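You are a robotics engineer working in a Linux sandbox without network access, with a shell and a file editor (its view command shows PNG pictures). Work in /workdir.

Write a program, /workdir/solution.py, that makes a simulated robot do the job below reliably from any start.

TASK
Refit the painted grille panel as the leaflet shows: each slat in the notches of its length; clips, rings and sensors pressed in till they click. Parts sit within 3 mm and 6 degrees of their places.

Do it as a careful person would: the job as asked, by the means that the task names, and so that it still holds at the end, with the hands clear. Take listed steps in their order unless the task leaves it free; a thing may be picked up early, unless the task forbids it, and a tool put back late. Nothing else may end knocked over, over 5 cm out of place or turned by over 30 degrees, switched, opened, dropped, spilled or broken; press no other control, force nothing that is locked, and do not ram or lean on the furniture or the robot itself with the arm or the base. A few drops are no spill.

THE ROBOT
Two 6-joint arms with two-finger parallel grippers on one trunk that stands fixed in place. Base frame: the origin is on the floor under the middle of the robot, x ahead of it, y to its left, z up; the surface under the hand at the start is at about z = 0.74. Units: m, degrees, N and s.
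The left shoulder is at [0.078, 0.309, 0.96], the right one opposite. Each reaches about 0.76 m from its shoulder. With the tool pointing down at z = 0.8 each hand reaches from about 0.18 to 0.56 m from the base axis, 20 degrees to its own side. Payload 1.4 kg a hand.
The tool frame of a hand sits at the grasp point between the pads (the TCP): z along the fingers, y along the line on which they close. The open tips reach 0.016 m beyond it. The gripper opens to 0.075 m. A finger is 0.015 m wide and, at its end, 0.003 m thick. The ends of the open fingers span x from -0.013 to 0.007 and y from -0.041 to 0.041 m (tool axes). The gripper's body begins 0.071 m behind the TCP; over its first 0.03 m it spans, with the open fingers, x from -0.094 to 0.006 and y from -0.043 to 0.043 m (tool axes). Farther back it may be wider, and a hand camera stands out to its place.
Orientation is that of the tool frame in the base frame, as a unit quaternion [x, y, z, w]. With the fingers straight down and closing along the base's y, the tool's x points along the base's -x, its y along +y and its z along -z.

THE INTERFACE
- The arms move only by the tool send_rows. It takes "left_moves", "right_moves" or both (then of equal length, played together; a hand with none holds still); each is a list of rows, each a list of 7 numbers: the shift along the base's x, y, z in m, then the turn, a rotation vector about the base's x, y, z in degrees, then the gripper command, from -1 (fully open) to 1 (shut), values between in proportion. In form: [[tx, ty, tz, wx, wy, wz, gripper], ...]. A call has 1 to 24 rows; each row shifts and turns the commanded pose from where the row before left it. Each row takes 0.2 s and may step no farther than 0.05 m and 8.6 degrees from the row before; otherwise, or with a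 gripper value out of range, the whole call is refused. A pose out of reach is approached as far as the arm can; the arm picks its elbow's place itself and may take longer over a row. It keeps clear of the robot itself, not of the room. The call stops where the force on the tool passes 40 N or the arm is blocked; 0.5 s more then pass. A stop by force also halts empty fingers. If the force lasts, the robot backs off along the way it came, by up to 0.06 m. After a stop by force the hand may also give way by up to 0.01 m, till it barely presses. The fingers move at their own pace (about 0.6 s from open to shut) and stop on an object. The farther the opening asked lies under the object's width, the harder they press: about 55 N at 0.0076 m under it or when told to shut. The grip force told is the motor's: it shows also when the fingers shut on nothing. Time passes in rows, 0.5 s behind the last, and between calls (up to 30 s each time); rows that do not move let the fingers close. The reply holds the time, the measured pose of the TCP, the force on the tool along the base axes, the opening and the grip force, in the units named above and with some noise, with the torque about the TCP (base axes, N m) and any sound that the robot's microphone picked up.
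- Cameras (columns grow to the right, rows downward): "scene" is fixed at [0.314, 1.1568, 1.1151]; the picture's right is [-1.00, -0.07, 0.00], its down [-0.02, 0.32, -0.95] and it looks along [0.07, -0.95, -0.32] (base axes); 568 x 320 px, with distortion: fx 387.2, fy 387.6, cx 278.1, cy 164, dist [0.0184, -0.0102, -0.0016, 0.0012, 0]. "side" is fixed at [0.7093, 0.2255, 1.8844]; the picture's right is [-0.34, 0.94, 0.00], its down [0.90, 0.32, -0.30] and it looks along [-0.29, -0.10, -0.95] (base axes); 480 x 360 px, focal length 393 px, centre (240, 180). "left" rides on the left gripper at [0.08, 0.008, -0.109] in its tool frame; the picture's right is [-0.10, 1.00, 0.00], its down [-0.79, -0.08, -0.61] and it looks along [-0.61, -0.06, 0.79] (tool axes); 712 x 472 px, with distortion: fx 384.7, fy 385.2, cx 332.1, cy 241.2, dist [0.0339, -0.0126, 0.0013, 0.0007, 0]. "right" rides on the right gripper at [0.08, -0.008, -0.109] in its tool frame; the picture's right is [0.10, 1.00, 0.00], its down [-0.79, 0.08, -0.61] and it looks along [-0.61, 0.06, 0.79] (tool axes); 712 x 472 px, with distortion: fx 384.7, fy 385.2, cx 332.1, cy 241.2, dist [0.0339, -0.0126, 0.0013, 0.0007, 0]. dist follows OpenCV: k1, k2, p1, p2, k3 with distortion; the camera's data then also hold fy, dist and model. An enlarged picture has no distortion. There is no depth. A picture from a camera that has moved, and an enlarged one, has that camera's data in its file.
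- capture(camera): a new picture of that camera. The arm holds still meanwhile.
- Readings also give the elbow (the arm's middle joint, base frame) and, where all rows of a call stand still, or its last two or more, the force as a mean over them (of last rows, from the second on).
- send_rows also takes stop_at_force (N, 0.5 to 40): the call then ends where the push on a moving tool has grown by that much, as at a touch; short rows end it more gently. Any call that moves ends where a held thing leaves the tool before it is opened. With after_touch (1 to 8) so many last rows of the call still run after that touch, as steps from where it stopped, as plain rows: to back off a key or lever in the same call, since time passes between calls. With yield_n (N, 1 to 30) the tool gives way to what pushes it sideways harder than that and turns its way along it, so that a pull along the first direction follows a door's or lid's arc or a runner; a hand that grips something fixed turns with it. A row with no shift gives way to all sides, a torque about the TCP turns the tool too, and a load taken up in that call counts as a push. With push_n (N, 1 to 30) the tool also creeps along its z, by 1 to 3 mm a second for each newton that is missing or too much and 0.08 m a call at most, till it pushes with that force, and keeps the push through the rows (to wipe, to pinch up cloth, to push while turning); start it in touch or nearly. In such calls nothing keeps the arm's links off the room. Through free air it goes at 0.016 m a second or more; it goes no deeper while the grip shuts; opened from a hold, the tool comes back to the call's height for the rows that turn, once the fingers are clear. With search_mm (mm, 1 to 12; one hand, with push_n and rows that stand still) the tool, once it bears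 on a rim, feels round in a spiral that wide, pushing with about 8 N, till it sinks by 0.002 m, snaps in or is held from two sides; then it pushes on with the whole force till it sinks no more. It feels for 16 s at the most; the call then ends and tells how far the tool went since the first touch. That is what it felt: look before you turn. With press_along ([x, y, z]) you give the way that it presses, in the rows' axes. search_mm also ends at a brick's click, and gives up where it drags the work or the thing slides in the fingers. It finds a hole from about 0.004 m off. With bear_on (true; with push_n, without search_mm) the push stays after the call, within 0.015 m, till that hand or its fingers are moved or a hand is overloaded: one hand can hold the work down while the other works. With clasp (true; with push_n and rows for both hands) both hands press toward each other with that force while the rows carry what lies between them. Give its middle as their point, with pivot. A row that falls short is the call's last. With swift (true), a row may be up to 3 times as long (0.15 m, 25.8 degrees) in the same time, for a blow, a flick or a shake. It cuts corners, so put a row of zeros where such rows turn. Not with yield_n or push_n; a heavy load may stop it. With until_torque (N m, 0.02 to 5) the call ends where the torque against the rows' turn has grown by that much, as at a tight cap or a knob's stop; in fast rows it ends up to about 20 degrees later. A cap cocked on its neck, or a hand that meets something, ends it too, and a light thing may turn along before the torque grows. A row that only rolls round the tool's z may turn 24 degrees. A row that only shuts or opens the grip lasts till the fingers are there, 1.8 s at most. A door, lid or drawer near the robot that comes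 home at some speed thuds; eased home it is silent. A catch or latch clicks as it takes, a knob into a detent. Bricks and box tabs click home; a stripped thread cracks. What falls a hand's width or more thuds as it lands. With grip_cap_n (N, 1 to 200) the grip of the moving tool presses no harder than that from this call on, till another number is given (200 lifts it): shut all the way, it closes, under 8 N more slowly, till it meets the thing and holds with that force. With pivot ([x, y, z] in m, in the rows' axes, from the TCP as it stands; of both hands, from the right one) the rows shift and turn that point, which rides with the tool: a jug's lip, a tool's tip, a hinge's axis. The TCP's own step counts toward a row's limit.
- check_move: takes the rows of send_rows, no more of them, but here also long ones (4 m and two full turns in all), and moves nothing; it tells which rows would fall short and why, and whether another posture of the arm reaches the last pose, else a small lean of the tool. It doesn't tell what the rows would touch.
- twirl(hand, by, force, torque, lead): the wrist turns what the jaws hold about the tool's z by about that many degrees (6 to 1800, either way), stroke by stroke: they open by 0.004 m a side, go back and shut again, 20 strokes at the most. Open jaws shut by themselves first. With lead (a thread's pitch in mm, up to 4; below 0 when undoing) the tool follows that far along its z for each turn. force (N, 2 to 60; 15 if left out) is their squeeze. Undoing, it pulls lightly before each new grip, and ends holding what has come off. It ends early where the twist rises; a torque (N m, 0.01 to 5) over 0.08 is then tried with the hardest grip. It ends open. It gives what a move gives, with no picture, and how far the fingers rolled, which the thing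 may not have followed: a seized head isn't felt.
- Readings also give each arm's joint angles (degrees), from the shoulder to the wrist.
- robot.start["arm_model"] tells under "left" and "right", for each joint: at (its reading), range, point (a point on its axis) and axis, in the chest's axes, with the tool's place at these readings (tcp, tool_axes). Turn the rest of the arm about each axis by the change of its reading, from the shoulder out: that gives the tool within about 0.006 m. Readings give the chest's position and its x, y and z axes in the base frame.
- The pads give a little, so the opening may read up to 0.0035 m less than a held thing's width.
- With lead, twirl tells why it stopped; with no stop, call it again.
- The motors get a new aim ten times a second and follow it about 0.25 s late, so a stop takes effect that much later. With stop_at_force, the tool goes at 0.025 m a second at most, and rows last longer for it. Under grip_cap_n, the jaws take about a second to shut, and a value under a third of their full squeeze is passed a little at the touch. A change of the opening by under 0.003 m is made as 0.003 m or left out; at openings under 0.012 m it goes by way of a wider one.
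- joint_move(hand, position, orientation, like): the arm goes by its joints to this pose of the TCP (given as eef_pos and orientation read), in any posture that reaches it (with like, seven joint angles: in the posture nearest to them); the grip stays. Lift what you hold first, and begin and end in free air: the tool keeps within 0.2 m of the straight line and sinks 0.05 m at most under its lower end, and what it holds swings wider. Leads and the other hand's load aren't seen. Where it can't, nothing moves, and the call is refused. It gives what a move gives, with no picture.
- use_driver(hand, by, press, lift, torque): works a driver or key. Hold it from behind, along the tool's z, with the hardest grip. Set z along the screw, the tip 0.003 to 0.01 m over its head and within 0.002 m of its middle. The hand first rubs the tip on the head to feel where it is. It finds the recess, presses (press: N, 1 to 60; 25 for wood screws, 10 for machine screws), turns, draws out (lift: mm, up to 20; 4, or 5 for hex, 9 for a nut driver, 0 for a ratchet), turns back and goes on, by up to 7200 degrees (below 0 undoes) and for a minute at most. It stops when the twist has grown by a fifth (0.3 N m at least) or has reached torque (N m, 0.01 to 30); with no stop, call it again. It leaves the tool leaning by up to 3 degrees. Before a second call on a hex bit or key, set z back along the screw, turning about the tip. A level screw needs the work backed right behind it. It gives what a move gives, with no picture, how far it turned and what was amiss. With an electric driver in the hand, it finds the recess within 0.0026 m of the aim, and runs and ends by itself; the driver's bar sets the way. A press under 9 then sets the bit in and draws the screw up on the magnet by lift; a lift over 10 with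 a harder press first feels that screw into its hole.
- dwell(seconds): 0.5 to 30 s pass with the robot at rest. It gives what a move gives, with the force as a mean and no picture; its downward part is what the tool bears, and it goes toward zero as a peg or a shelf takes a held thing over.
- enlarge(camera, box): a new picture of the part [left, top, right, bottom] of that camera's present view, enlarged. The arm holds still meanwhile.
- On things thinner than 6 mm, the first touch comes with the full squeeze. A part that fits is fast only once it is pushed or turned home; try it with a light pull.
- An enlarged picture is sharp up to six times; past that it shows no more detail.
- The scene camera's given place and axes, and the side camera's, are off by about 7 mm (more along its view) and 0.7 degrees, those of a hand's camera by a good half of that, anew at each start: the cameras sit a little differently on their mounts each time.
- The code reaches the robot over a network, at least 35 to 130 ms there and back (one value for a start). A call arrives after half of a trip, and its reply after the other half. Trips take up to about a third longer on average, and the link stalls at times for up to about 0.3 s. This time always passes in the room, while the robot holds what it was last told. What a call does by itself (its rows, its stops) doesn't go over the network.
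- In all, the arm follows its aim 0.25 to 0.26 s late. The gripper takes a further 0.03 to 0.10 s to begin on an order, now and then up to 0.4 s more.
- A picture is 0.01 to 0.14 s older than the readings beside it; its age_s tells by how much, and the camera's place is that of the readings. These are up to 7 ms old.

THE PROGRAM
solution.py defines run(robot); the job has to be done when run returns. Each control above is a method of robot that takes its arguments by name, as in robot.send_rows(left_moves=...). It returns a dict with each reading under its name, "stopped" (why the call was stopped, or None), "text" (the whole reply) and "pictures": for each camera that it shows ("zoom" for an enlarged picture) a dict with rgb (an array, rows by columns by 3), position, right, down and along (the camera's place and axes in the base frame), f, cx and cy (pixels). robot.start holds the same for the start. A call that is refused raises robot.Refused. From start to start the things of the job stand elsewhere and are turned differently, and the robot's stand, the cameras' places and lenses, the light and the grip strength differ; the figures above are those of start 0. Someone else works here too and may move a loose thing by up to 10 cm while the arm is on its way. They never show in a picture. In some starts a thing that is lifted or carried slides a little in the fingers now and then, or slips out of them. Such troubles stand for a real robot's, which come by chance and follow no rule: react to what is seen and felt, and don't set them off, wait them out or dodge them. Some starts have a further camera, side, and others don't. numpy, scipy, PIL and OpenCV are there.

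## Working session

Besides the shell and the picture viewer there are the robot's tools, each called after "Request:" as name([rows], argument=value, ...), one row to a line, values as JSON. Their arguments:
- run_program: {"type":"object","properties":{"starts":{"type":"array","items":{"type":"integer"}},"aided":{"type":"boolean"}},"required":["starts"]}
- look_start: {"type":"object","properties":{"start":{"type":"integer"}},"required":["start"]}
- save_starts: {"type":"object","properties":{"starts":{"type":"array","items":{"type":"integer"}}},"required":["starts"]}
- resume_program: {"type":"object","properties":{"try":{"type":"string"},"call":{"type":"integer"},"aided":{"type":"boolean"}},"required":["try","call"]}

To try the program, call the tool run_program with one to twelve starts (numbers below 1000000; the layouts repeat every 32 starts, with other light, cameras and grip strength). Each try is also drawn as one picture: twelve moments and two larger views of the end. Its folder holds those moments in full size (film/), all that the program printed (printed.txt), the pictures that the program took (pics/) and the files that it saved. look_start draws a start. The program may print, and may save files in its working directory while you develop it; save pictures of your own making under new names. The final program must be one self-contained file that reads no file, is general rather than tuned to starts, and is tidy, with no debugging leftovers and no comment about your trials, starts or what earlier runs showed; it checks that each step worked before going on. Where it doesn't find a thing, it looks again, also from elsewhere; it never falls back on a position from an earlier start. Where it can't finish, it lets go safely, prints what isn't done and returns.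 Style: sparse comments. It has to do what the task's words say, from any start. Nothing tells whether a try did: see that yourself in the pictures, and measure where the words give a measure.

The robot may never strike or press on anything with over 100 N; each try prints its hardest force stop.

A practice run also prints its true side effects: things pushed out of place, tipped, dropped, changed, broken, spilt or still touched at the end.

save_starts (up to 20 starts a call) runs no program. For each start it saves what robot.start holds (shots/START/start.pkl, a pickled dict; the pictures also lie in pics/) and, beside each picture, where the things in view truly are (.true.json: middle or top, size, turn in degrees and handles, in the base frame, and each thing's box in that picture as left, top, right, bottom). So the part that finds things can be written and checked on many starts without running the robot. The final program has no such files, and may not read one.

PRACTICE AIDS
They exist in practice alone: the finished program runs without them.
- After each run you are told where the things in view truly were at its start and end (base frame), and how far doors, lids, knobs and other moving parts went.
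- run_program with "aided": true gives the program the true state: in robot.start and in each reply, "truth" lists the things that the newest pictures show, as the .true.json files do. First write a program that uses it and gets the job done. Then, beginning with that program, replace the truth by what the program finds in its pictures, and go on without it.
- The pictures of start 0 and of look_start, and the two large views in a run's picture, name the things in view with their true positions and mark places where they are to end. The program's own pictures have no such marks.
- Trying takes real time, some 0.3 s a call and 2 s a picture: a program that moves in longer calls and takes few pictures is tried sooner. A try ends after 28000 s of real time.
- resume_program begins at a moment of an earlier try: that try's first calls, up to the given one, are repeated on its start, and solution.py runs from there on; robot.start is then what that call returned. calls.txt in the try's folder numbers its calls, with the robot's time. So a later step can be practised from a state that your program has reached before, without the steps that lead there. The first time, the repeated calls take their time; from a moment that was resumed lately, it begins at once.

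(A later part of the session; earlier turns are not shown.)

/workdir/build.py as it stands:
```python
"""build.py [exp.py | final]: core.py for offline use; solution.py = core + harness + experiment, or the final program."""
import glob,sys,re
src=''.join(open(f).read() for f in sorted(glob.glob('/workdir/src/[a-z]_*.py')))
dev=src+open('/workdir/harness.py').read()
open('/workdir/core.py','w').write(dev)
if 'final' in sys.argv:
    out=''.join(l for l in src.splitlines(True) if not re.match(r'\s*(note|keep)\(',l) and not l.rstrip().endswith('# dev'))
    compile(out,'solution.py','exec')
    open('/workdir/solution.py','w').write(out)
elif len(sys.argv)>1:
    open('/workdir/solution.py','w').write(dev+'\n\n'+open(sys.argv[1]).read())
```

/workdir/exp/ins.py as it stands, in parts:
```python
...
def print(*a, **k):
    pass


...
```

```bash
cd /workdir && cat src/e_arm.py
```

```text
# ---------------------------------------------------------------- kinematics and its calibration

class Chain:
    """An arm's kinematics, for many poses at once. Angles: azimuth, shoulder, elbow, wrist pitch, wrist swing, roll."""

    def __init__(self, model, chest):
        joints = [k for k, (low, high) in enumerate(model["range"]) if high > low]
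        points = apply(chest, np.array(model["point"])[joints])
        axes = unit(np.array(model["axis"])[joints] @ chest[:3, :3].T)
        tool = chest @ frame(model["tool_axes"], model["tcp"])
        wrist = points[5] + axes[5] * ((points[4] - points[5]) @ axes[5])
        self.base = np.r_[points[0, :2], points[1, 2]]
        self.offset = norm(points[1] - self.base)
        self.links = np.array([norm(points[2] - points[1]), norm(points[3] - points[2]), norm(wrist - points[3])])
        self.wrist = apply(inv(tool), wrist)
        at = self.angles(tool)[0]
        turned = self.pose(at + 0.01 * np.eye(6))
        signs = np.sign([gap(tool, T)[3:] @ axis for T, axis in zip(turned, axes)])
        spans = (np.array(model["range"])[joints] - np.array(model["at"])[joints, None]) * DEG
        self.limits = np.sort(at[:, None] + signs[:, None] * spans, 1)

    def joints(self, q):
        """Where the elbow, the wrist's pitch joint and the wrist's middle are."""
        pitch = np.cumsum(q[..., 1:4], -1)
        out, up = self.offset + np.cumsum(self.links * np.sin(pitch), -1), np.cumsum(self.links * np.cos(pitch), -1)
        return self.base + np.stack([out * np.cos(q[..., :1]), out * np.sin(q[..., :1]), up], -1)

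    def pose(self, q):
        T = turn(2, q[..., 0]) @ turn(1, q[..., 1:4].sum(-1)) @ turn(0, q[..., 4]) @ turn(2, q[..., 5])
        T[..., :3, 3] = self.joints(q)[..., 2, :] - T[..., :3, :3] @ self.wrist
        return T

    def angles(self, T):
        """The angles for poses, or for the nearest ones in reach, and by how much those fall short."""
        wrist = T[..., :3, 3] + T[..., :3, :3] @ self.wrist - self.base
        azimuth = np.arctan2(wrist[..., 1], wrist[..., 0])
        M = turn(2, -azimuth) @ T
        pitch = np.arctan2(M[..., 0, 2], M[..., 2, 2]) % (2 * np.pi)
        upper, fore, last = self.links
        out = np.hypot(wrist[..., 0], wrist[..., 1]) - self.offset - last * np.sin(pitch)
        up = wrist[..., 2] - last * np.cos(pitch)
        longest = np.sqrt(upper ** 2 + fore ** 2 + 2 * upper * fore * np.cos(4 * DEG))
        length = np.minimum(np.hypot(out, up), longest)
        elbow = np.arccos(np.clip((length ** 2 - upper ** 2 - fore ** 2) / (2 * upper * fore), -1, 1))
        shoulder = np.arctan2(out, up) - np.arctan2(fore * np.sin(elbow), upper + fore * np.cos(elbow))
        swing, roll = -np.arcsin(np.clip(M[..., 1, 2], -1, 1)), np.arctan2(M[..., 1, 0], M[..., 1, 1])
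        return np.stack([azimuth, shoulder, elbow, pitch - shoulder - elbow, swing, roll], -1), np.hypot(out, up) - length

    def slack(self, q):
        """How far the joint that is nearest to its limit is from it; a straight elbow counts as a limit."""
        return np.minimum(np.minimum(q - self.limits[:, 0], self.limits[:, 1] - q).min(-1), q[..., 2] - 10 * DEG)


UNMODELLED = np.diag([(0.7 * MM) ** 2] * 3 + [(0.13 * DEG) ** 2] * 3)


def weight_moments(q):
    lean = np.sin(np.cumsum(q[..., 1:4], -1)) * (0.76, 0.47, 0.15)
    return np.cumsum(lean[..., ::-1], -1)[..., ::-1]


class Calibration:
    """Where the panel stands, and each arm's joint offsets, sag and camera mount, fitted to all views of the panel."""

    def __init__(self, chains):
        self.chains = chains
        self.slots = {side: slice(6 + 15 * k, 21 + 15 * k) for k, side in enumerate(chains)}
        self.mounts = {}
        self.prior = np.r_[0.5, 0.15, 0.77, 0, 0, 0, np.zeros(30)]
        arm = np.r_[[2 * DEG] * 6, [0.8 * DEG] * 3, [0.7 * MM] * 3, [0.25 * DEG] * 3]
        self.sigma = np.r_[0.3, 0.3, 3 * MM, 0.1 * DEG, 0.1 * DEG, 20 * DEG, arm, arm]
        self.forget()

    def forget(self):
        self.views, self.values, self.spread = [], self.prior.copy(), np.diag(self.sigma)

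    def panel(self, values=None):
        return nudge(np.eye(4), (self.values if values is None else values)[:6])

    def mount(self, side, values=None):
        """The camera's pose in the tool frame. It is only turned about the fingertips, which so stay where they are seen."""
        own = (self.values if values is None else values)[self.slots[side]]
        return moved(self.mounts[side], np.r_[0, 0, 0, own[12:]], 15 * MM * UP)

    def offsets(self, side, q, values=None):
        own = (self.values if values is None else values)[self.slots[side]]
        result = np.zeros(q.shape) + own[:6]
        result[..., 1:4] += own[6:9] * weight_moments(q)
        return result

    def tool(self, side, q, values=None):
        """The true pose in the world for angles as they are read."""
        own = (self.values if values is None else values)[self.slots[side]]
        return inv(self.panel(values)) @ self.chains[side].pose(q + self.offsets(side, q, values)) @ shift(*own[9:12])

    def angles(self, side, T):
        q, short = self.chains[side].angles(self.panel() @ T @ shift(*-self.values[self.slots[side]][9:12]))
        return q - self.offsets(side, q - self.offsets(side, q)), short

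    def misses(self, values):
        result = np.zeros((len(self.views), 6))
        for side in self.mounts:
            own = [k for k, view in enumerate(self.views) if view[0] == side]
            if own:
                q, seen, weights = (np.array([self.views[k][column] for k in own]) for column in (1, 2, 3))
                model = self.tool(side, q, values) @ self.mount(side, values)
                result[own] = (weights @ gap(model, seen)[..., None])[..., 0]
        return result

    def add(self, side, q, camera, cov):
        self.views.append((side, q, camera, np.linalg.inv(np.linalg.cholesky(cov + UNMODELLED))))
        for attempt in range(3):
            misses = self.misses(self.values)
            trust = 1 / np.sqrt(1 + (misses ** 2).sum(1, keepdims=True) / (40 if attempt else 4000))
            J = np.array([((self.misses(self.values + step) - misses) * trust).ravel() * 1e3 for step in np.diag(self.sigma) / 1e3]).T
            pull = J.T @ (misses * trust).ravel() + (self.values - self.prior) / self.sigma
            cov = np.linalg.inv(J.T @ J + np.eye(len(pull)))
            self.values = self.values - self.sigma * (cov @ pull)
        self.spread = self.sigma[:, None] * np.linalg.cholesky(cov)

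    def doubt(self, side, q, play=0.0):
        """The covariance of the camera's pose as it is reckoned for these angles, if each has so much play."""
        poses = [self.tool(side, q, values) @ self.mount(side, values) for values in self.values + self.spread.T / 100]
        poses += list(self.tool(side, q + play / 100 * np.eye(6)) @ self.mount(side))
        J = gap(self.tool(side, q) @ self.mount(side), np.array(poses)) * 100
        return J.T @ J + UNMODELLED


# ---------------------------------------------------------------- an arm

OPEN = 75 * MM


class Trouble(Exception):
    """A step didn't go as planned."""


class Gone(Trouble):
    """A part is no longer where it was."""

    def __init__(self, part, why):
        super().__init__(f"a {part.kind.name} {why}")
        self.part = part


class Arm:
    """Moves in the world's frame. Rows always start from the pose as read, so each move also mends the last one's error."""

    def __init__(self, robot, side, calibration):
        self.robot, self.side, self.calibration = robot, side, calibration
        self.chain = calibration.chains[side]
        self.take(robot.start)
        self.opening = self.width
        self.lens = robot.start["pictures"][side]
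        self.nominal_mount = inv(self.read) @ camera_pose(self.lens)
        calibration.mounts[side] = self.nominal_mount
        self.error = np.zeros(6)
        self.clicked = False
        self.load, self.hold, self.origin = None, None, None
        self.failures = []

    def take(self, reply):
        self.read = pose(Rotation.from_quat(reply[self.side + "_orientation"]).as_matrix(), reply[self.side + "_eef_pos"])
        self.q = self.chain.angles(self.read)[0]
        self.width = reply[self.side + "_gripper_width"]
        self.force = np.array(reply[self.side + "_contact_force"])

    @property
    def mount(self):
        return self.calibration.mount(self.side)

    @property
    def tool(self):
        return nudge(self.calibration.tool(self.side, self.q), self.error)

    @property
    def base(self):
        return apply(inv(self.calibration.panel()), self.chain.base)

    def reach(self, poses):
        return np.linalg.norm(poses[:, :2, 3] - self.base[:2], axis=1)

    def send(self, steps, **options):
        """Plays steps (shift, turn) as rows. Returns why they were stopped, or None."""
        grip = float(np.clip(1 - 2 * self.opening / OPEN, -1, 1))
        rows = [[*map(float, step[:3]), *map(float, step[3:] / DEG), grip] for step in np.asarray(steps, float)]
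        for batch in batches(rows, 24):
            try:
                reply = self.robot.send_rows(**{self.side + "_moves": batch}, **options)
            except self.robot.Refused as refusal:
                raise Trouble(f"a move was refused: {refusal}")
            self.take(reply)
            self.clicked |= any(sound in str(reply.get("heard")) for sound in ("snap", "click"))
            if "heard" in reply:  # dev
                note("heard", reply["heard"])
            if self.load is not None:
                self.load.T = self.tool @ self.hold
                if self.width < 3 * MM or "left the tool" in str(reply["stopped"]):
                    part, self.load = self.load, None
                    raise Gone(part, "slipped out of the fingers")
            if reply["stopped"] or "out of reach" in reply["text"]:
                note("stopped", reply["stopped"])
                return reply["stopped"] or "out of reach"
        return None

    def readings(self, poses):
        return self.chain.pose(self.calibration.angles(self.side, np.array([nudge(T, -self.error) for T in poses]))[0])

    def steps(self, legs, pace=35 * MM):
        """Steps along legs of poses, with a halt between one leg and the next. A load is carried gently."""
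        steps, here = [], self.read
        pace, swing = (pace, 7 * DEG) if self.load is None else (min(pace, 18 * MM), 4.5 * DEG)
        for leg in legs:
            aims = np.concatenate([[here], self.readings(leg)])
            moves = gap(aims[:-1], aims[1:])
            times = np.r_[0, np.cumsum(np.maximum(np.linalg.norm(moves[:, :3], axis=1) / pace, np.linalg.norm(moves[:, 3:], axis=1) / swing) + 1e-6)]
            marks = np.interp(np.linspace(0, times[-1], int(np.ceil(times[-1])) + 1), times, np.arange(len(aims)))
            index = np.minimum(marks.astype(int), len(moves) - 1)
            aims = np.array([nudge(aims[k], (mark - k) * moves[k]) for k, mark in zip(index, marks)])
            steps += [np.zeros(6)] * bool(steps) + list(gap(aims[:-1], aims[1:]))
            here = aims[-1]
        return steps

    def move(self, *poses, pace=35 * MM, **options):
        return self.send(self.steps([[T] for T in poses], pace), **options)

    def trace(self, poses):
        """A row for each pose after the first, which stands for the present command. For moves in contact."""
        aims = self.readings(poses)
        return self.send(gap(aims[:-1], aims[1:]))

    def press(self, force):
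        return self.send(np.zeros((4, 6)), push_n=force, press_along=[0, 0, -1])

    def settle(self, T, within=0.5 * MM, lever=0.06, tries=4):
        """Moves to T and mends what the joints' friction leaves over. An angle counts as its arc at lever."""
        for _ in range(tries):
            miss = gap(self.tool, T)
            if norm(miss[:3]) < within and norm(miss[3:]) * lever < within:
                break
            if self.move(T):
                raise Trouble("the hand was stopped on its way")

    def withdraw(self, T):
        """Moves out of contact to T. After a push the command lies deep under the hand, so this may take several moves."""
        for _ in range(4):
            if self.move(T, pace=10 * MM) == "out of reach" or norm(gap(self.tool, T)[:3]) < 4 * MM:
                break

    def grip(self, opening):
        self.opening = min(opening, OPEN)
        self.send([np.zeros(6)])

    def picture(self):
        return self.robot.capture(camera=self.side)["pictures"][self.side]

    def view(self, picture):
        view = View(picture, self.tool @ self.mount, [(hand_shape(self.width), inv(self.mount))])
        view.source = self.side, self.q
        return view

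    def look(self):
        picture = self.picture()
        self.read = camera_pose(picture) @ inv(self.nominal_mount)
        self.q = self.chain.angles(self.read)[0]
        return self.view(picture)
```

```bash
cd /workdir && python3 build.py exp/job.py && awk '{d=$2-p; p=$2; printf "%s:%.1f%s ", $1, d, ($4=="capture"?"c":"")}' runs/028_start333/calls.txt | fold -w 4000 | head -3
```

```text
1:1.3 2:1.3 3:2.8 4:4.5 5:0.2c 6:2.4 7:0.1c 8:3.7 9:0.1c 10:3.5 11:0.2c 12:5.5 13:0.1c 14:4.0 15:0.1c 16:3.2 17:0.1c 18:3.2 19:0.2c 20:2.3 21:0.1c 22:2.6 23:0.1c 24:1.4 25:0.1c 26:2.0 27:0.1c 28:5.0 29:0.2c 30:1.9 31:0.1c 32:3.3 33:4.1 34:0.1c 35:3.1 36:0.1c 37:4.2 38:0.1c 39:2.8 40:0.1c 41:3.5 42:0.1c 43:1.3 44:0.1c 45:1.4 46:0.1c 47:3.4 48:0.1c 49:3.5 50:0.2c 51:2.0 52:0.1c 53:13.4 54:0.1c 55:5.1 56:5.4 57:0.2c 58:1.1 59:1.2 60:1.0 61:1.2 62:0.1c 63:3.5 64:0.1c 65:1.2 66:5.4 67:0.8 68:5.4 69:5.5 70:4.2 71:0.8 72:1.4 73:1.3 74:0.8 75:4.6 76:0.2c 77:2.6 78:0.1c 79:2.4 80:0.1c 81:4.5 82:0.1c 83:1.3 84:1.2 85:1.0 86:1.2 87:0.2c 88:1.6 89:5.4 90:4.4 91:0.1c 92:1.2 93:0.8 94:5.5 95:0.8 96:5.4 97:5.4 98:4.3 99:0.8 100:1.0 101:1.4 102:4.0 103:0.1c 104:2.0 105:0.1c 106:2.4 107:0.1c 108:4.1 109:0.1c 110:1.1 111:1.2 112:0.8 113:1.0 114:1.3 115:0.1c 116:5.6 117:4.5 118:0.1c 119:0.9 120:0.9 121:0.8 122:0.8 123:5.4 124:0.9 125:5.4 126:5.4 127:4.2 128:0.9 129:1.4 130:1.4 131:3.3 132:0.2c 133:2.0 134:0.1c 135:2.8 136:0.1c 137:4.2 138:5.3 139:0.1c 140:1.1 141:0.8 142:1.3 143:1.0 144:1.2 145:0.1c 146:4.7 147:0.1c 148:1.1 149:0.8 150:5.4 151:0.8 152:5.5 153:5.4 154:4.2 155:0.8 156:1.0 157:1.5 158:3.7 159:0.1c 160:5.5 161:0.1c 162:6.3 163:2.9 164:0.1c 165:1.0 166:1.3 167:0.8 168:0.9 169:1.3 170:0.1c 171:5.8 172:0.8 173:0.1c 174:1.0 175:0.8 176:5.5 177:5.4 178:5.4 179:4.2 180:0.9 181:1.1 182:1.2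 183:3.1 184:0.2c 185:5.4 186:0.1c 187:5.3 188:3.7 189:0.1c 190:1.5 191:1.8 192:0.1c 193:1.1 194:0.9 195:1.2 196:0.8 197:1.0 198:1.2 199:0.2c 200:4.4 201:0.1c 202:0.9 203:0.9 204:5.4 205:5.4 206:5.4 207:4.3 208:0.8 209:1.0 210:1.2 211:3.3 212:0.1c 213:4.0 214:0.1c 215:5.2 216:5.5 217:0.1c 218:1.0 219:0.9 220:1.4 221:1.0 222:0.8 223:1.1 224:1.2 225:0.1c 226:5.6 227:2.1 228:0.1c 229:0.9 230:0.8 231:0.9 232:2.2 233:2.2 234:2.2 235:1.1 236:1.2 237:2.3 238:0.1c 239:1.0 240:0.8 241:0.8 242:1.4 243:1.3 244:1.0 245:4.1 246:3.2 247:0.2c 248:0.9 249:1.4 250:0.8 251:0.9 252:1.0 253:1.2 254:0.1c 255:5.2 256:0.1c 257:1.3 258:1.0 259:1.0 260:1.2 261:2.9 262:0.1c 263:1.0 264:0.8 265:1.4 266:0.8 267:0.9 268:1.0 269:1.2 270:0.1c 271:5.6 272:5.4 273:0.1c 274:0.9 275:0.9 276:2.3 277:2.2 278:2.2 279:1.1 280:1.2 281:0.9 282:0.8 283:5.5 284:2.2 285:2.8 286:0.1c 287:1.0 288:0.8 289:0.8 290:1.4 291:1.2 292:0.9 293:3.6 294:4.3 295:0.1c 296:6.2 297:1.5 298:0.1c 299:3.0 300:0.2c 301:3.4 302:0.1c 303:4.8 304:0.1c 305:1.1 306:0.9 307:1.4 308:0.8 309:1.0 310:1.2 311:0.2c 312:5.5 313:3.2 314:0.1c 315:1.0 316:0.8 317:0.9 318:0.8 319:2.2 320:0.8 321:0.8 322:0.9 323:0.8 324:0.8 325:0.9 326:2.2 327:2.2 328:2.2 329:1.0 330:1.1 331:1.1 332:1.3 333:3.7 334:0.1c 335:1.1 336:0.8 337:0.8 338:1.4 339:1.2 340:1.1 341:4.5 342:0.1c 343:1.0 344:0.8 345:1.4 346:0.8 347:1.0 348:1.3 349:0.1c 350:5.1 351:0.1c 352:1.3 353:1.0 354:1.0 355:1.3 356:2.8 357:0.1c 358:0.9 359:1.4 360:0.8 361:1.1 362:1.2 363:0.1c 364:5.5 365:3.7 366:0.1c 367:0.9 368:0.9 369:0.8 370:0.8 371:2.2 372:2.2 373:2.3 374:1.0 375:1.2 376:4.4 377:0.1c 378:1.0 379:0.8 380:1.4 381:1.2 382:1.1 383:2.0 384:0.2c 385:0.9 386:0.8 387:1.2 388:0.9 389:0.8 390:1.5 391:1.2 392:0.1c 393:5.6 394:5.5 395:1.4 396:0.1c 397:1.3 398:0.8 399:2.3 400:2.2 401:2.2 402:2.2 403:1.1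 404:1.4 405:1.5 406:0.1c 407:3.6 408:0.1c 409:4.7 410:2.5 411:0.1c 412:1.0 413:0.9 414:1.4 415:0.8 416:1.5 417:1.3 418:0.1c 419:5.6 420:0.1c 421:1.0 422:0.8 423:2.2 424:2.2 425:2.2 426:2.3 427:1.0 428:1.4 429:3.3 430:0.2c 431:3.6 432:0.1c 433:3.0 434:0.1c 435:1.5 436:0.9 437:1.5 438:1.2 439:0.1c 440:3.6 441:0.1c 442:0.9 443:0.8 444:0.9 445:2.2 446:2.2 447:1.0 448:1.3 449:1.4 450:0.1c 451:1.1 452:0.8 453:1.4 454:1.3 455:1.0 456:2.9 457:2.8 458:0.2c 459:0.9 460:1.4 461:1.6 462:1.2 463:0.1c 464:5.2 465:0.1c 466:0.9 467:0.8 468:1.0 469:0.8 470:2.2 471:2.2 472:1.0 473:1.3 474:0.9 475:0.1c 476:1.1 477:0.8 478:1.4 479:1.3 480:1.0 481:4.5 482:2.7 483:0.1c 484:1.0 485:0.8 486:1.3 487:0.8 488:0.8 489:1.0 490:1.2 491:0.2c 492:4.8 493:0.1c 494:1.0 495:0.8 496:2.2 497:2.2 498:2.3 499:2.2 500:0.8 5
01:1.1 502:1.2 503:0.9 504:0.1c 505:1.0 506:0.8 507:0.8 508:1.5 509:1.2 510:0.8 511:2.1 512:0.1c 513:1.1 514:1.2 515:0.8 516:0.8 517:1.1 518:1.2 519:0.1c 520:5.7 521:2.4 522:0.1c 523:1.1 524:0.8 525:2.2 526:2.2 527:2.3 528:2.2 529:1.3 530:1.2 531:1.5 532:0.1c 533:1.0 534:0.8 535:1.4 536:1.2 537:1.2 538:4.5 
```

Request:
run_program(starts=[333])

```text
start 333: the program ran to its end; ended at 1038 s after 608 calls; force stops 0; side effects: none; picture: runs/029_start333/film.png
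truly, at the start (base frame, m): shortest slat middle [0.252, 0.043, 0.751], turned -92.0 degrees; short slat middle [0.217, 0.272, 0.751], turned -95.0 degrees; long slat middle [0.189, 0.03, 0.751], turned -87.0 degrees; longest slat middle [0.538, 0.246, 0.751], turned 80.0 degrees; side trim middle [0.399, 0.564, 0.748], turned 13.0 degrees; fog light middle [0.172, 0.552, 0.757], turned 56.0 degrees; side trim middle [0.321, -0.167, 0.748], turned -70.0 degrees; fog light middle [0.567, -0.139, 0.757], turned 4.0 degrees; fog light ring middle [0.49, 0.444, 0.747], turned -42.0 degrees; fog light ring middle [0.338, -0.312, 0.747], turned -130.0 degrees; parking sensor middle [0.264, 0.412, 0.753], turned 18.0 degrees; parking sensor middle [0.244, 0.558, 0.753], turned 122.0 degrees; push clip middle [0.503, -0.048, 0.749], turned -105.0 degrees; push clip middle [0.463, -0.355, 0.749], turned 159.0 degrees; push clip middle [0.539, -0.206, 0.749], turned 126.0 degrees; push clip middle [0.428, -0.297, 0.749], turned 161.0 degrees
truly, at the end (base frame, m): shortest slat middle [0.342, 0.15, 0.771], turned -89.0 degrees; short slat middle [0.367, 0.15, 0.771], turned -89.0 degrees; long slat middle [0.394, 0.15, 0.771], turned -89.0 degrees; longest slat middle [0.42, 0.15, 0.771], turned -89.0 degrees; side trim middle [0.38, 0.259, 0.778], turned -75.0 degrees; fog light middle [0.401, 0.33, 0.771], turned 56.0 degrees; side trim middle [0.382, 0.04, 0.778], turned -104.0 degrees; fog light middle [0.403, -0.031, 0.771], turned -147.0 degrees; fog light ring middle [0.401, 0.331, 0.777], turned -40.0 degrees; fog light ring middle [0.404, -0.031, 0.777], turned -132.0 degrees; parking sensor middle [0.338, -0.017, 0.767], turned 19.0 degrees; parking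 sensor middle [0.335, 0.315, 0.767], turned 122.0 degrees; push clip middle [0.324, 0.053, 0.776], turned -150.0 degrees; push clip middle [0.438, 0.026, 0.776], turned 155.0 degrees; push clip middle [0.436, 0.274, 0.776], turned 169.0 degrees; push clip middle [0.322, 0.245, 0.776], turned -125.0 degrees
Trying again: a short slat isn't where it was.
```

```bash
cd /workdir && cmp final_027.py final_028.py && echo finals-same; cat > solution.py <<'EOF'
def run(robot):
    print(robot.start.get("stopped"))
    print(robot.start["text"][:500])
EOF
cat src/i_hands.py | head -330
```

```text
finals-same


# ---------------------------------------------------------------- taking and putting parts

AIMS = grid(span(7 * MM, 0.5 * MM), span(7 * MM, 0.5 * MM))

# Stages of laying a long part in (mm and degrees): rows, the first end's height, the slant, that end's shifts along and aside, the swing.
INTO_NOTCH = np.array([(0, 14, 4.5, 19, 4, 0), (3, 4.5, 4.5, 19, 4, 0), (5, 4.5, 4.5, 7, 4, 0), (11, 4.5, 4.5, 3, -12, 0),
                       (4, 2, 4.5, -4, 0, 0), (2, 2, 4.5, -4, 0, 0)])
ONTO_BOSS = np.array([(0, 8, 9, -3, 0, 0), (5, 4.3, 9, -3, 0.9, 0), (3, 3.7, 9, -2, -1.3, 0), (3, 3.3, 9, -1, 1.4, 0),
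                      (3, 2.9, 9, 0, -1.6, 0), (3, 2.5, 9, 1.3, 1.7, 0), (3, 2, 9, 2.6, -1.9, 0), (4, 1.5, 9, 4, 0.5, 0)])
LOWERING = np.array([(4, 0.5, 3.6, 0, 0, 0), (3, 0, 3.2, 0, 0, 0.6), (4, 0, 2.7, 0, 0, -0.8), (4, -0.5, 2.2, 0, 0, 1),
                     (5, -1, 1.6, 0, 0, -1.5), (8, -1, 1, 0, 0, 2.4), (12, -1, 0.3, 0, 0, -3.5), (14, -1, -0.5, 0, 0, 4),
                     (8, -1.5, -1.2, 0, 0, 0), (4, -3, 0, 0, 0, 0)])


def row_by_row(stages):
    times = np.cumsum(stages[:, 0])
    return np.array([np.interp(np.arange(times[0], times[-1] + 1), times, column) for column in stages[:, 1:].T]).T


def way_out(tool, height):
    """The tool's pose once it has risen, along its pads, till the fingertips are at this height."""
    up = unit(UP - tool[:3, 1] * tool[2, 1])
    return shift(*up * (height - apply(tool, TIP_CORNERS)[:, 2].min())) @ tool


def enters(tips):
    """How likely a part whose tip comes down at each of tips is to enter a seat that lies at each of AIMS."""
    return 1 / (1 + (np.linalg.norm(tips[..., None, :] - AIMS, axis=-1) / (1.4 * MM)) ** 6)


class Hands(Bench):
    def others(self, part):
        return self.fixtures() + self.placed(part)

    def refute(self, part, why="isn't where it was"):
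        self.refuted.append(part)
        raise Gone(part, why)

    def identify(self, part, kinds):
        """Tells a slat's length from a view that shows both of its ends, or else from three that agree."""
        views, votes, doubted = [], [], False
        for _ in range(4):
            corners = part.middle + apply(spin(heading(part.T[:3, 0])), grid((-0.15, 0.15), (-0.02, 0.02), [0]))
            views.append(self.view_of(corners, 0.27, unlike=views))
            best, *rest = sorted((fit_resting(views[-1], kind, part.T, self.others(part), 10 * MM) for kind in kinds), key=lambda seen: -seen.score)
            note("identify", [(s.kind.name, round(s.score, 2), round(s.sight, 2)) for s in [best] + rest])
            keep("ident%d" % _REC.n, (pack(views[-1]), best.kind.name, best.T))
            if best.score < (0.4 if doubted else 0.15):
                self.refute(part)
            if best.score < 0.4:
                doubted = True
                continue
            part.kind, part.T = best.kind, raised(best.T, part.T[2, 3] - best.T[2, 3])
            votes.append(best.kind)
            if best.sight > 0.97 and (votes == [best.kind] * max(len(votes), 3) or all(best.score > 1.12 * other.score for other in rest)):
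                return
        self.refute(part, "can't be told from the others")

    def spot(self, arm, part):
        """Measures a resting part from close by. Its apparent size mends the hand's height, and tells which way up a flat one lies."""
        view, kind, others = self.look(arm), part.kind, self.others(part)
        rise = (1.5 if kind.round else 0.3 if view.located or kind in SLATS or part.T[2, 2] < 0 else 2) * MM
        seen = fit_resting(view, kind, part.T, others, 12 * MM, rise, any_way=False)
        if seen.score < 0.6:
            seen = fit_resting(view, kind, part.T, others, (24 if kind.round and not view.located else 12) * MM, rise)
        note("spot", kind.name, round(seen.score, 2), getattr(seen, "dev", ""), "moved", ((seen.middle - part.middle) / MM).round(1), view.located)
        keep("spot%d" % _REC.n, (pack(view), kind.name, seen.T, part.T))
        if kind in (TRIM, RING) and self.fallen and not part.astray:
            over = part.T @ shift(*kind.shape.middle) @ UPSIDE_DOWN @ shift(*-kind.shape.middle)
            other = fit_resting(view, kind, over, others, 12 * MM, (0.3 if over[2, 2] < 0 else 2) * MM)
            note("  other way up", round(other.score, 2))
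            if other.score > max(seen.score + 0.15, 0.6):
                part.T = raised(other.T, part.middle[2] - other.middle[2])
                raise Trouble(f"a {kind.name} lies the other way up")
        leeway = 0.15 if part.score > 0.55 and self.refutations(part) else 0.1 if part.astray or kind in SLATS else 0
        if seen.edges < 0.5 - leeway or seen.score < 0.25 - leeway:
            arm.failures.append(arm.tool)
            self.refute(part)
        higher = seen.middle[2] - part.middle[2]
        part.T, part.score = raised(seen.T, -higher), max(seen.score, part.score)
        arm.error[2] -= higher

    def approach(self, arm, part, prices):
        """Brings the open hand over a part, and returns the pose to grip at."""
        G, own = grips(part.kind)
        limit = np.inf
        for look in range(4):
            if prices is None:
                cost, poses, openings = seizings(arm, part, self.relief(part if part.kind.round else None))
            else:
                cost, poses, openings = takings(arm, part.kind, part.T, G, self.relief())
                cost = cost + own + prices
            if not cost.min() < limit:
                break
            limit = min(limit, cost.min() + 5)
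            k = (cost + look * np.linalg.norm(gap(arm.tool, poses)[:, 3:], axis=1) / (5 * DEG)).argmin()
            hover = way_out(poses[k], max(part.corners[:, 2].max() + 14 * MM, TALLEST + 3 * MM))
            miss = gap(arm.tool, hover)
            note("take", arm.side, part.kind.name, "cost", round(cost[k], 1), "tilt", attitude(poses[k]), "miss", (miss / UNITS).round(1))
            if look and norm(miss[:3]) < 14 * MM and norm(miss[3:]) < 12 * DEG:
                if openings[k] != arm.opening:
                    arm.grip(openings[k])
                arm.settle(hover, 1.2 * MM, tries=2)
                return poses[k]
            self.travel(arm, hover, openings[k])
            self.spot(arm, part)
        arm.failures.append(arm.tool)
        raise Trouble(f"a {part.kind.name} can't be reached as planned")

    def take(self, arm, part, prices=None):
        """Lifts a part. prices: what each of its usual grips will cost afterwards; without them any grip will do."""
        goal = self.approach(arm, part, prices)
        hover, opening = arm.tool, arm.opening
        least, most = (0.6 * opening - 7 * MM, opening - 6 * MM) if prices is None else part.kind.width + np.array([-4.5, 0.4]) * MM
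        blocked = arm.move(goal, pace=10 * MM) or gap(goal, arm.tool)[2] > 6 * MM
        if not blocked:
            arm.settle(goal, 1.0 * MM, tries=2)
            note("at part", (gap(arm.tool, goal) / UNITS).round(1))
            arm.grip(0)
            note("gripped", round(arm.width / MM, 1))
            if part.kind is TRIM and arm.width > most + 1.5 * MM:
                # The pads have caught its plate, so the hand is lower than reckoned.
                arm.grip(opening)
                arm.error[2] -= 3.5 * MM
                arm.settle(goal, 1.0 * MM, tries=2)
                arm.grip(0)
                note("gripped again", round(arm.width / MM, 1))
        if blocked or not least < arm.width < most:
            arm.grip(opening)
            arm.withdraw(hover)
            arm.failures.append(goal)
            raise Gone(part, "wasn't gripped")
        hold = inv(arm.tool) @ part.T
        hold = hold if prices is None and part.kind.round else squared(part.kind, hold)
        arm.load, arm.hold, arm.origin, part.lifted = part, hold, arm.tool, True
        if prices is None or part.astray:
            with contextlib.suppress(Trouble):
                arm.origin = self.room_for(arm, part, hold, arm.tool @ hold)
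        arm.move(raised(arm.tool, 25 * MM), pace=10 * MM)
        self.check_hold(arm, first=True)

    def check_hold(self, arm, first=False):
        """Measures how the part lies in the hand. Returns whether the panel showed where the hand is."""
        view, part = self.look(arm), arm.load
        tool = view.T @ inv(arm.mount)
        pads, start = apply(tool, PADS), tool @ arm.hold
        if part.kind.round:
            sigma = np.array([1.5 * MM, 0.5 * MM, 1.2 * MM, 0.7 * DEG, 2 * DEG, 0.7 * DEG])
        else:
            sigma = np.array([1.0 * MM, 0.4 * MM, 0.3 * MM, 0.4 * DEG, 0.2 * DEG, 0.5 * DEG])
        swivel = 8 if part.kind.round else 1 if part.kind in SLATS else 4
        tight, loose = scatter(tool, sigma * (1 if first else 0.5)), scatter(tool, (4 * MM, 0.6 * MM, 3 * MM, DEG, swivel * DEG, DEG))
        fit = refine([view], part.shape, start, tight, pads, self.others(part))
        if fit.score < 0.6:
            better = max(fit.score + 0.2, 0.55)
            for cov, least in ((scatter(tool, sigma), 0), (loose, 45 if part.kind in SLATS else 20)):
                slid = pin_down([view], part.shape, start, cov, pads, self.others(part), 0.9, guesses=loose)
                note("SLID?", round(fit.score, 2), fit.count, round(slid.score, 2), slid.count)
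                if slid.score > better and slid.count > max(0.6 * fit.count, least):
                    fit, better = slid, slid.score + 0.1
        note("hold", round(fit.score, 2), fit.count, (gap(shift(*PADS), inv(tool) @ fit.T @ inv(arm.hold) @ shift(*PADS)) / UNITS).round(1), "width", round(arm.width / MM, 1), view.located)
        keep("hold%d" % _REC.n, (pack(view), part.kind.name, fit.T, start))
        if fit.score < 0.33:
            arm.failures.append(arm.origin)
            raise Trouble(f"a {part.kind.name} lies askew in the fingers")
        part.T, arm.hold = fit.T, inv(tool) @ fit.T
        tell(self, part)  # dev
        return view.located

    def present(self, arm, place, posed, dip=0):
        """Brings the held part to posed(its pose at place), and returns that pose at place, dipped by so many degrees at most."""
        part, target = arm.load, None
        relief = self.relief(part)
        for look in range(4):
            if target is None or np.isinf(berth(arm, raised(target, 3.5 * MM)[None] @ inv(arm.hold), part.kind.width + 4 * MM, relief)[0]):
                cost, poses = puttings(arm, part.kind, raised(place, 2.5 * MM), inv(arm.hold)[None], relief, span(dip, 3))
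                note("put", round(cost[0], 1), attitude(poses[0]))
                if np.isinf(cost[0]):
                    arm.failures.append(arm.origin)
                    raise Trouble(f"a {part.kind.name} can't be put in place with this hold")
                target = poses[0] @ arm.hold
                target[:3, 3] = place[:3, 3]
            goal = posed(target) @ inv(arm.hold)
            miss = gap(arm.tool, goal)
            note("present", "miss", (miss / UNITS).round(1))
            if look and norm(miss[:3]) < 6 * MM and norm(miss[3:]) < 3 * DEG:
                break
            if norm(miss[:3]) < 20 * MM and norm(miss[3:]) < 15 * DEG:
                arm.move(goal)
            else:
                self.travel(arm, goal)
            if not self.check_hold(arm) and any(place is seat for seat in part.kind.seats):
                arm.move(raised(goal, 35 * MM))
                self.look(arm)
                arm.move(posed(target) @ inv(arm.hold))
        return target

    def lay_in(self, arm, seat):
        """A long part goes in slanted, first with the end under the camera. A slat's end slides along the window's edge till its
        notch catches it, a trim's is rocked onto its boss. The other end is swung while it sinks, till it drops."""
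        part, kind = arm.load, arm.load.kind
        inset, entering = (6, INTO_NOTCH) if kind in SLATS else (12.25, ONTO_BOSS)
        end = shift(kind.ends[1, 0] + inset * MM)

        def posed(target, height, slant, along, aside, swing):
            return target @ end @ shift(along * MM, aside * MM, height * MM) @ spin(swing * DEG) @ turn(1, -slant * DEG) @ inv(end)

        for sweep, offset in ((1, 0), (1.4, 0), (1.4, 2), (1.4, -2), (1.7, 0)):
            target = self.present(arm, seat, lambda target: raised(posed(target, *entering[0, 1:]), 4 * MM))
            stages = entering * (1, 1, 1, 1, sweep * np.sign(target[0, 1]), 1) + (0, 0, 0, 0, offset, 0)
            poses = [posed(target, *stance) @ inv(arm.hold) for stance in row_by_row(stages)]
            arm.move(raised(poses[0], 2 * MM))
            arm.settle(poses[0], 1.0 * MM, lever=0.12, tries=3)
            stopped = arm.trace(poses)
            along, aside, height = (inv(target @ end) @ part.T @ end)[:3, 3] / MM
            note("ENTERED", kind.name, np.round((along, aside, height), 1), (gap(poses[-1], arm.tool) / UNITS).round(1), arm.force)
            tell(self, arm.load)  # dev
            if not stopped and (kind is TRIM or max(abs(along), height) < 5.6):
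                stages = np.vstack([stages[-1], LOWERING + np.array([0, 0, 0, along - 3, aside, 0]) * (kind in SLATS)])
                poses = [posed(target, *stance) @ inv(arm.hold) for stance in row_by_row(stages)]
                stopped = arm.trace(poses)
                note("HEIGHT", kind.name, round(gap(target @ inv(arm.hold), arm.tool)[2] / MM, 1), (gap(target, arm.load.T) / UNITS).round(1), arm.force)
                tell(self, arm.load)  # dev
                if not stopped and gap(target @ inv(arm.hold), arm.tool)[2] < 3 * MM and abs((inv(target) @ part.T)[0, 3]) < 7 * MM:
                    arm.trace([poses[-1], raised(arm.tool, -1 * MM)])
                    return
            arm.withdraw(raised(arm.tool, kind.entry + 8 * MM - gap(target @ inv(arm.hold), arm.tool)[2]))
        arm.failures.append(arm.tool)
        raise Trouble(f"a {kind.name} won't go in")

    def sink(self, arm, goal, heights):
        """Lowers the hand towards goal by stages, circling a little, for as long as it follows. Returns its height over goal."""
        s = np.linspace(0, 1, 9)
        circling = 0.9 * MM * np.sin(np.pi * s) * [np.cos(3 * np.pi * s), np.sin(3 * np.pi * s)]
        for high, low in zip(heights, heights[1:]):
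            stopped = arm.trace(shift(*circling, high + s * (low - high)) @ goal)
            height = gap(goal, arm.tool)[2]
            note("    sink", round(low / MM, 1), (gap(goal, arm.tool) / UNITS).round(1), arm.force)
            if stopped or height > low + 2.6 * MM:
                break
        if not stopped and height > low + 1.5 * MM:
            arm.trace([raised(goal, low), raised(goal, height - 1 * MM)])
        return height

    def feel_in(self, arm, seat):
        """A round part is dipped where it is likeliest to go in, given where earlier dips met the rim.
        The doubt is greatest along the camera's ray, and a tilted hand creeps ahead as it sinks."""
        kind = arm.load.kind
        untried = np.ones(len(AIMS))
        stages = np.linspace(kind.entry - 5 * MM, 0.5 * MM, 1 + int(np.ceil((kind.entry - 5.5 * MM) / (5 * MM))))
        axes, rim = [], kind.entry
        for dip in range(12):
            if dip % 3 == 0:
                target = self.present(arm, seat, lambda target: raised(target, rim + 7 * MM), dip=9)
                axes.append(arm.hold[:3, 2])
                if angle_between(axes[0], axes[-1]) > 6 * DEG:
                    raise Trouble(f"a {kind.name} has turned in the fingers")
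                ray = unit(seat[:3, 3] - apply(arm.tool, arm.mount[:3, 3]))[:2]
                spread = np.linalg.cholesky((1.5 * MM) ** 2 * np.eye(2) + (3 * MM) ** 2 * np.outer(ray, ray))
                likely = (1 + (np.linalg.solve(spread, (AIMS + 1.2 * MM * arm.tool[:2, 2]).T) ** 2).sum(0)) ** -2
            aim = AIMS[(enters(AIMS) @ (likely * untried)).argmax()]
            goal = shift(*aim) @ target @ inv(arm.hold)
            arm.move(raised(goal, rim + 3.5 * MM))
            arm.settle(raised(goal, rim + 2 * MM), 0.7 * MM, tries=3)
            untried *= 1 - 0.85 * enters(arm.load.T[:2, 3] - seat[:2, 3])
            note("  dip", dip, (aim / MM).round(1), (gap(goal, arm.tool) / UNITS).round(1))
            height = self.sink(arm, goal, [rim + 2 * MM, *stages])
            note("HEIGHT", kind.name, round(height / MM, 1))
            tell(self, arm.load)  # dev
            if height < 5 * MM:
                return
            rim = np.clip(height + 1 * MM, rim, kind.entry + 6 * MM)
            arm.withdraw(raised(arm.tool, max(rim + 3.5 * MM - height, 4.5 * MM)))
        arm.failures.append(arm.tool)
        raise Trouble(f"a {kind.name} won't go in")

    def reach_over(self, part, dragging=False):
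        """Brings the fingertips of the better arm over a part. Returns that arm, its pose for touching the part, and its opening."""
        relief = self.relief(part)
        options = [(*pushings(arm, part, relief, dragging), arm) for arm in self.arms]
        cost, goal, opening, arm = min(options, key=lambda option: option[0] + (option[3].side in self.parked))
        note("push", arm.side, round(cost, 1), attitude(goal))
        if np.isinf(cost):
            self.refute(part, "lies where it can't be touched")
        self.travel(arm, raised(goal, (30 if dragging else 22) * MM), opening)
        return arm, goal, opening

    def drag(self, part):
        """Slides a part out of a corner or nearer to the robot, under the fingertips."""
        arm, goal, _ = self.reach_over(part, dragging=True)
        before = part.middle
        self.spot(arm, part)
        relief, points = self.relief(part), apply(part.T, part.shape.points)
        steps = 60 * MM * spin(np.arange(12) * 30 * DEG)[:, :3, 0]
        crowding = sum((relief.height(points + share * steps[:, None], level) > points[:, 2].min() + 3 * MM).mean(1) / (1 + level)
                       for share in (0.1, 0.2, 0.5, 1) for level in (0, 2, 3))
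        ends = shift(*steps.T) @ goal
        step = steps[(crowding + berth(arm, ends, 0.0, relief) / 100 + arm.reach(ends)).argmin()]
        arm.settle(shift(*part.middle - before) @ raised(goal, (11 if part.kind is RING else 5) * MM), MM, tries=2)
        arm.press(7)
        note("DRAG", (step / MM).round(), (gap(goal, arm.tool) / UNITS).round(1), arm.force)
        arm.move(shift(*step) @ arm.tool, pace=3 * MM, push_n=7, press_along=[0, 0, -1])
        note("dragged", (gap(goal, arm.tool) / UNITS).round(1), arm.force)
        arm.withdraw(raised(arm.tool, 25 * MM))

    def push(self, part, force):
        """Presses with the fingertips on a part that stands in its seat. Returns whether it clicked."""
        arm, goal, opening = self.reach_over(part)
        hover = raised(goal, 22 * MM)
        if not self.sits(part, [self.look(arm)]):
            self.confirm(part)
            self.travel(arm, hover, opening)
            self.look(arm)
        arm.move(raised(goal, 10 * MM))
        arm.settle(raised(goal, 8 * MM), 0.8 * MM, tries=2)
        arm.clicked = False
        for _ in range(5):
            stopped = arm.press(force)
            note("  pushed", (gap(goal, arm.tool) / UNITS).round(1), arm.clicked, arm.force)
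            if stopped or arm.clicked or arm.force[2] > force:
                break
        tell(self, part)  # dev
        arm.withdraw(hover)
        return arm.clicked

    def let_go(self, arm):
        part, arm.load = arm.load, None
        arm.grip(arm.width + 8.5 * MM)
```

Request:
resume_program(try="028_start333", call=330)

```text
start 333: the program ran to its end; ended at 619 s after 0 calls; force stops 1, the hardest at 62 N; side effects: none; picture: runs/030_start333/film.png
truly, at the start (base frame, m): shortest slat middle [0.252, 0.043, 0.751], turned -92.0 degrees; short slat middle [0.217, 0.272, 0.751], turned -95.0 degrees; long slat middle [0.189, 0.03, 0.751], turned -87.0 degrees; longest slat middle [0.538, 0.246, 0.751], turned 80.0 degrees; side trim middle [0.399, 0.564, 0.748], turned 13.0 degrees; fog light middle [0.172, 0.552, 0.757], turned 56.0 degrees; side trim middle [0.321, -0.167, 0.748], turned -70.0 degrees; fog light middle [0.567, -0.139, 0.757], turned 4.0 degrees; fog light ring middle [0.49, 0.444, 0.747], turned -42.0 degrees; fog light ring middle [0.338, -0.312, 0.747], turned -130.0 degrees; parking sensor middle [0.264, 0.412, 0.753], turned 18.0 degrees; parking sensor middle [0.244, 0.558, 0.753], turned 122.0 degrees; push clip middle [0.503, -0.048, 0.749], turned -105.0 degrees; push clip middle [0.463, -0.355, 0.749], turned 159.0 degrees; push clip middle [0.539, -0.206, 0.749], turned 126.0 degrees; push clip middle [0.428, -0.297, 0.749], turned 161.0 degrees
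truly, at the end (base frame, m): shortest slat middle [0.342, 0.15, 0.771], turned -89.0 degrees; short slat middle [0.367, 0.148, 0.771], turned 90.0 degrees; long slat middle [0.393, 0.15, 0.771], turned -89.0 degrees; longest slat middle [0.419, 0.15, 0.771], turned -89.0 degrees; side trim middle [0.379, 0.259, 0.778], turned -75.0 degrees; fog light middle [0.172, 0.552, 0.757], turned 56.0 degrees; side trim middle [0.382, 0.04, 0.778], turned -104.0 degrees; fog light middle [0.567, -0.139, 0.757], turned 4.0 degrees; fog light ring middle [0.49, 0.444, 0.747], turned -42.0 degrees; fog light ring middle [0.338, -0.312, 0.747], turned -130.0 degrees; parking sensor middle [0.264, 0.412, 0.753], turned 18.0 degrees; parking sensor middle [0.244, 0.558, 0.753], turned 122.0 degrees; push clip middle [0.436, 0.274, 0.776], turned 179.0 degrees; push clip middle [0.463, -0.355, 0.749], turned 159.0 degrees; push clip middle [0.324, 0.053, 0.777], turned 168.0 degrees; push clip middle [0.322, 0.244, 0.776], turned -143.0 degrees
None
time: 618.7
left_eef_pos: [0.1913, 0.4869, 0.9786]
left_orientation: [-0.462, 0.886, 0.025, 0.039]
left_contact_force: [1.1, 0.5, 0.0]
left_torque: [-0.01, -0.01, 0.02]
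left_gripper_width: 0.0
left_grip_force: 39.8
left_joint angles: [-54.7, -4.8, 0.0, 108.9, 70.7, 90.4, 0.3]
left_elbow: [0.059, 0.2981, 1.223]
right_eef_pos: [0.3169, 0.0438, 0.7953]
right_orientation: [-0.143, 0.862, 0.082, 0.479]
right_contact_force: [0.3, -0.4, -1.0]
right_torque: [-0.01, 0.0, -0.03]
right_gripper_width: 0.026
```

Request:
resume_program(try="028_start333", call=242)

```text
start 333: the program ran to its end; ended at 480 s after 0 calls; force stops 1, the hardest at 62 N; side effects: wg clip is still touched; picture: runs/031_start333/film.png
truly, at the start (base frame, m): shortest slat middle [0.252, 0.043, 0.751], turned -92.0 degrees; short slat middle [0.217, 0.272, 0.751], turned -95.0 degrees; long slat middle [0.189, 0.03, 0.751], turned -87.0 degrees; longest slat middle [0.538, 0.246, 0.751], turned 80.0 degrees; side trim middle [0.399, 0.564, 0.748], turned 13.0 degrees; fog light middle [0.172, 0.552, 0.757], turned 56.0 degrees; side trim middle [0.321, -0.167, 0.748], turned -70.0 degrees; fog light middle [0.567, -0.139, 0.757], turned 4.0 degrees; fog light ring middle [0.49, 0.444, 0.747], turned -42.0 degrees; fog light ring middle [0.338, -0.312, 0.747], turned -130.0 degrees; parking sensor middle [0.264, 0.412, 0.753], turned 18.0 degrees; parking sensor middle [0.244, 0.558, 0.753], turned 122.0 degrees; push clip middle [0.503, -0.048, 0.749], turned -105.0 degrees; push clip middle [0.463, -0.355, 0.749], turned 159.0 degrees; push clip middle [0.539, -0.206, 0.749], turned 126.0 degrees; push clip middle [0.428, -0.297, 0.749], turned 161.0 degrees
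truly, at the end (base frame, m): shortest slat middle [0.342, 0.149, 0.771], turned -89.0 degrees; short slat middle [0.367, 0.148, 0.771], turned 90.0 degrees; long slat middle [0.393, 0.15, 0.771], turned -89.0 degrees; longest slat middle [0.419, 0.15, 0.771], turned -89.0 degrees; side trim middle [0.379, 0.259, 0.778], turned -75.0 degrees; fog light middle [0.172, 0.552, 0.757], turned 56.0 degrees; side trim middle [0.382, 0.04, 0.778], turned -103.0 degrees; fog light middle [0.567, -0.139, 0.757], turned 4.0 degrees; fog light ring middle [0.49, 0.444, 0.747], turned -42.0 degrees; fog light ring middle [0.338, -0.312, 0.747], turned -130.0 degrees; parking sensor middle [0.264, 0.412, 0.753], turned 18.0 degrees; parking sensor middle [0.244, 0.558, 0.753], turned 122.0 degrees; push clip middle [0.436, 0.274, 0.776], turned 179.0 degrees; push clip middle [0.463, -0.355, 0.749], turned 159.0 degrees; push clip middle [0.539, -0.206, 0.749], turned 126.0 degrees; push clip middle [0.428, -0.297, 0.749], turned 161.0 degrees
None
time: 480.1
left_eef_pos: [0.435, 0.2744, 0.8015]
left_orientation: [0.003, 1.0, 0.01, -0.006]
left_contact_force: [4.1, 0.3, 22.5]
left_mean force: [0.95, -0.15, 12.81]
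left_torque: [-0.01, -0.04, 0.02]
left_gripper_width: 0.0
left_grip_force: 39.8
left_joint angles: [3.9, 42.4, 0.0, 88.3, 50.2, 91.0, 3.6]
left_elbow: [0.257, 0.286, 1.155]
right_eef_pos: [0.1916, -0.4857, 0.9792]
right_orientation: [0.462, 0.886, -0.022, 0.038]
right_contact_force: [-0.4, 0.1, -0.8]
right_mean force: [0.09, -0.
```

Request:
resume_program(try="028_start333", call=158)

```text
start 333: the program ran to its end; ended at 319 s after 0 calls; force stops 0; side effects: none; picture: runs/032_start333/film.png
truly, at the start (base frame, m): shortest slat middle [0.252, 0.043, 0.751], turned -92.0 degrees; short slat middle [0.217, 0.272, 0.751], turned -95.0 degrees; long slat middle [0.189, 0.03, 0.751], turned -87.0 degrees; longest slat middle [0.538, 0.246, 0.751], turned 80.0 degrees; side trim middle [0.399, 0.564, 0.748], turned 13.0 degrees; fog light middle [0.172, 0.552, 0.757], turned 56.0 degrees; side trim middle [0.321, -0.167, 0.748], turned -70.0 degrees; fog light middle [0.567, -0.139, 0.757], turned 4.0 degrees; fog light ring middle [0.49, 0.444, 0.747], turned -42.0 degrees; fog light ring middle [0.338, -0.312, 0.747], turned -130.0 degrees; parking sensor middle [0.264, 0.412, 0.753], turned 18.0 degrees; parking sensor middle [0.244, 0.558, 0.753], turned 122.0 degrees; push clip middle [0.503, -0.048, 0.749], turned -105.0 degrees; push clip middle [0.463, -0.355, 0.749], turned 159.0 degrees; push clip middle [0.539, -0.206, 0.749], turned 126.0 degrees; push clip middle [0.428, -0.297, 0.749], turned 161.0 degrees
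truly, at the end (base frame, m): shortest slat middle [0.342, 0.149, 0.771], turned -89.0 degrees; short slat middle [0.367, 0.15, 0.771], turned 91.0 degrees; long slat middle [0.393, 0.15, 0.771], turned -89.0 degrees; longest slat middle [0.419, 0.15, 0.771], turned -89.0 degrees; side trim middle [0.399, 0.564, 0.748], turned 13.0 degrees; fog light middle [0.172, 0.552, 0.757], turned 56.0 degrees; side trim middle [0.321, -0.167, 0.748], turned -70.0 degrees; fog light middle [0.567, -0.139, 0.757], turned 4.0 degrees; fog light ring middle [0.49, 0.444, 0.747], turned -42.0 degrees; fog light ring middle [0.338, -0.312, 0.747], turned -130.0 degrees; parking sensor middle [0.264, 0.412, 0.753], turned 18.0 degrees; parking sensor middle [0.244, 0.558, 0.753], turned 122.0 degrees; push clip middle [0.503, -0.048, 0.749], turned -105.0 degrees; push clip middle [0.463, -0.355, 0.749], turned 159.0 degrees; push clip middle [0.539, -0.206, 0.749], turned 126.0 degrees; push clip middle [0.428, -0.297, 0.749], turned 161.0 degrees
None
time: 318.5
left_eef_pos: [0.1896, 0.4839, 0.9802]
left_orientation: [-0.461, 0.886, 0.017, 0.036]
left_contact_force: [1.3, 0.6, 0.0]
left_torque: [-0.01, -0.02, 0.03]
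left_gripper_width: 0.0
left_grip_force: 40.4
left_joint angles: [-55.0, -4.9, 0.0, 108.7, 71.7, 89.8, 0.0]
left_elbow: [0.058, 0.2981, 1.223]
right_eef_pos: [0.3615, 0.1497, 0.8341]
right_orientation: [0.955, -0.16, 0.245, 0.043]
right_contact_force: [-1.2, -5.0, 0.1]
right_torque: [0.02, 0.03, -0.04]
right_gripper_width: 0.0
ri
```

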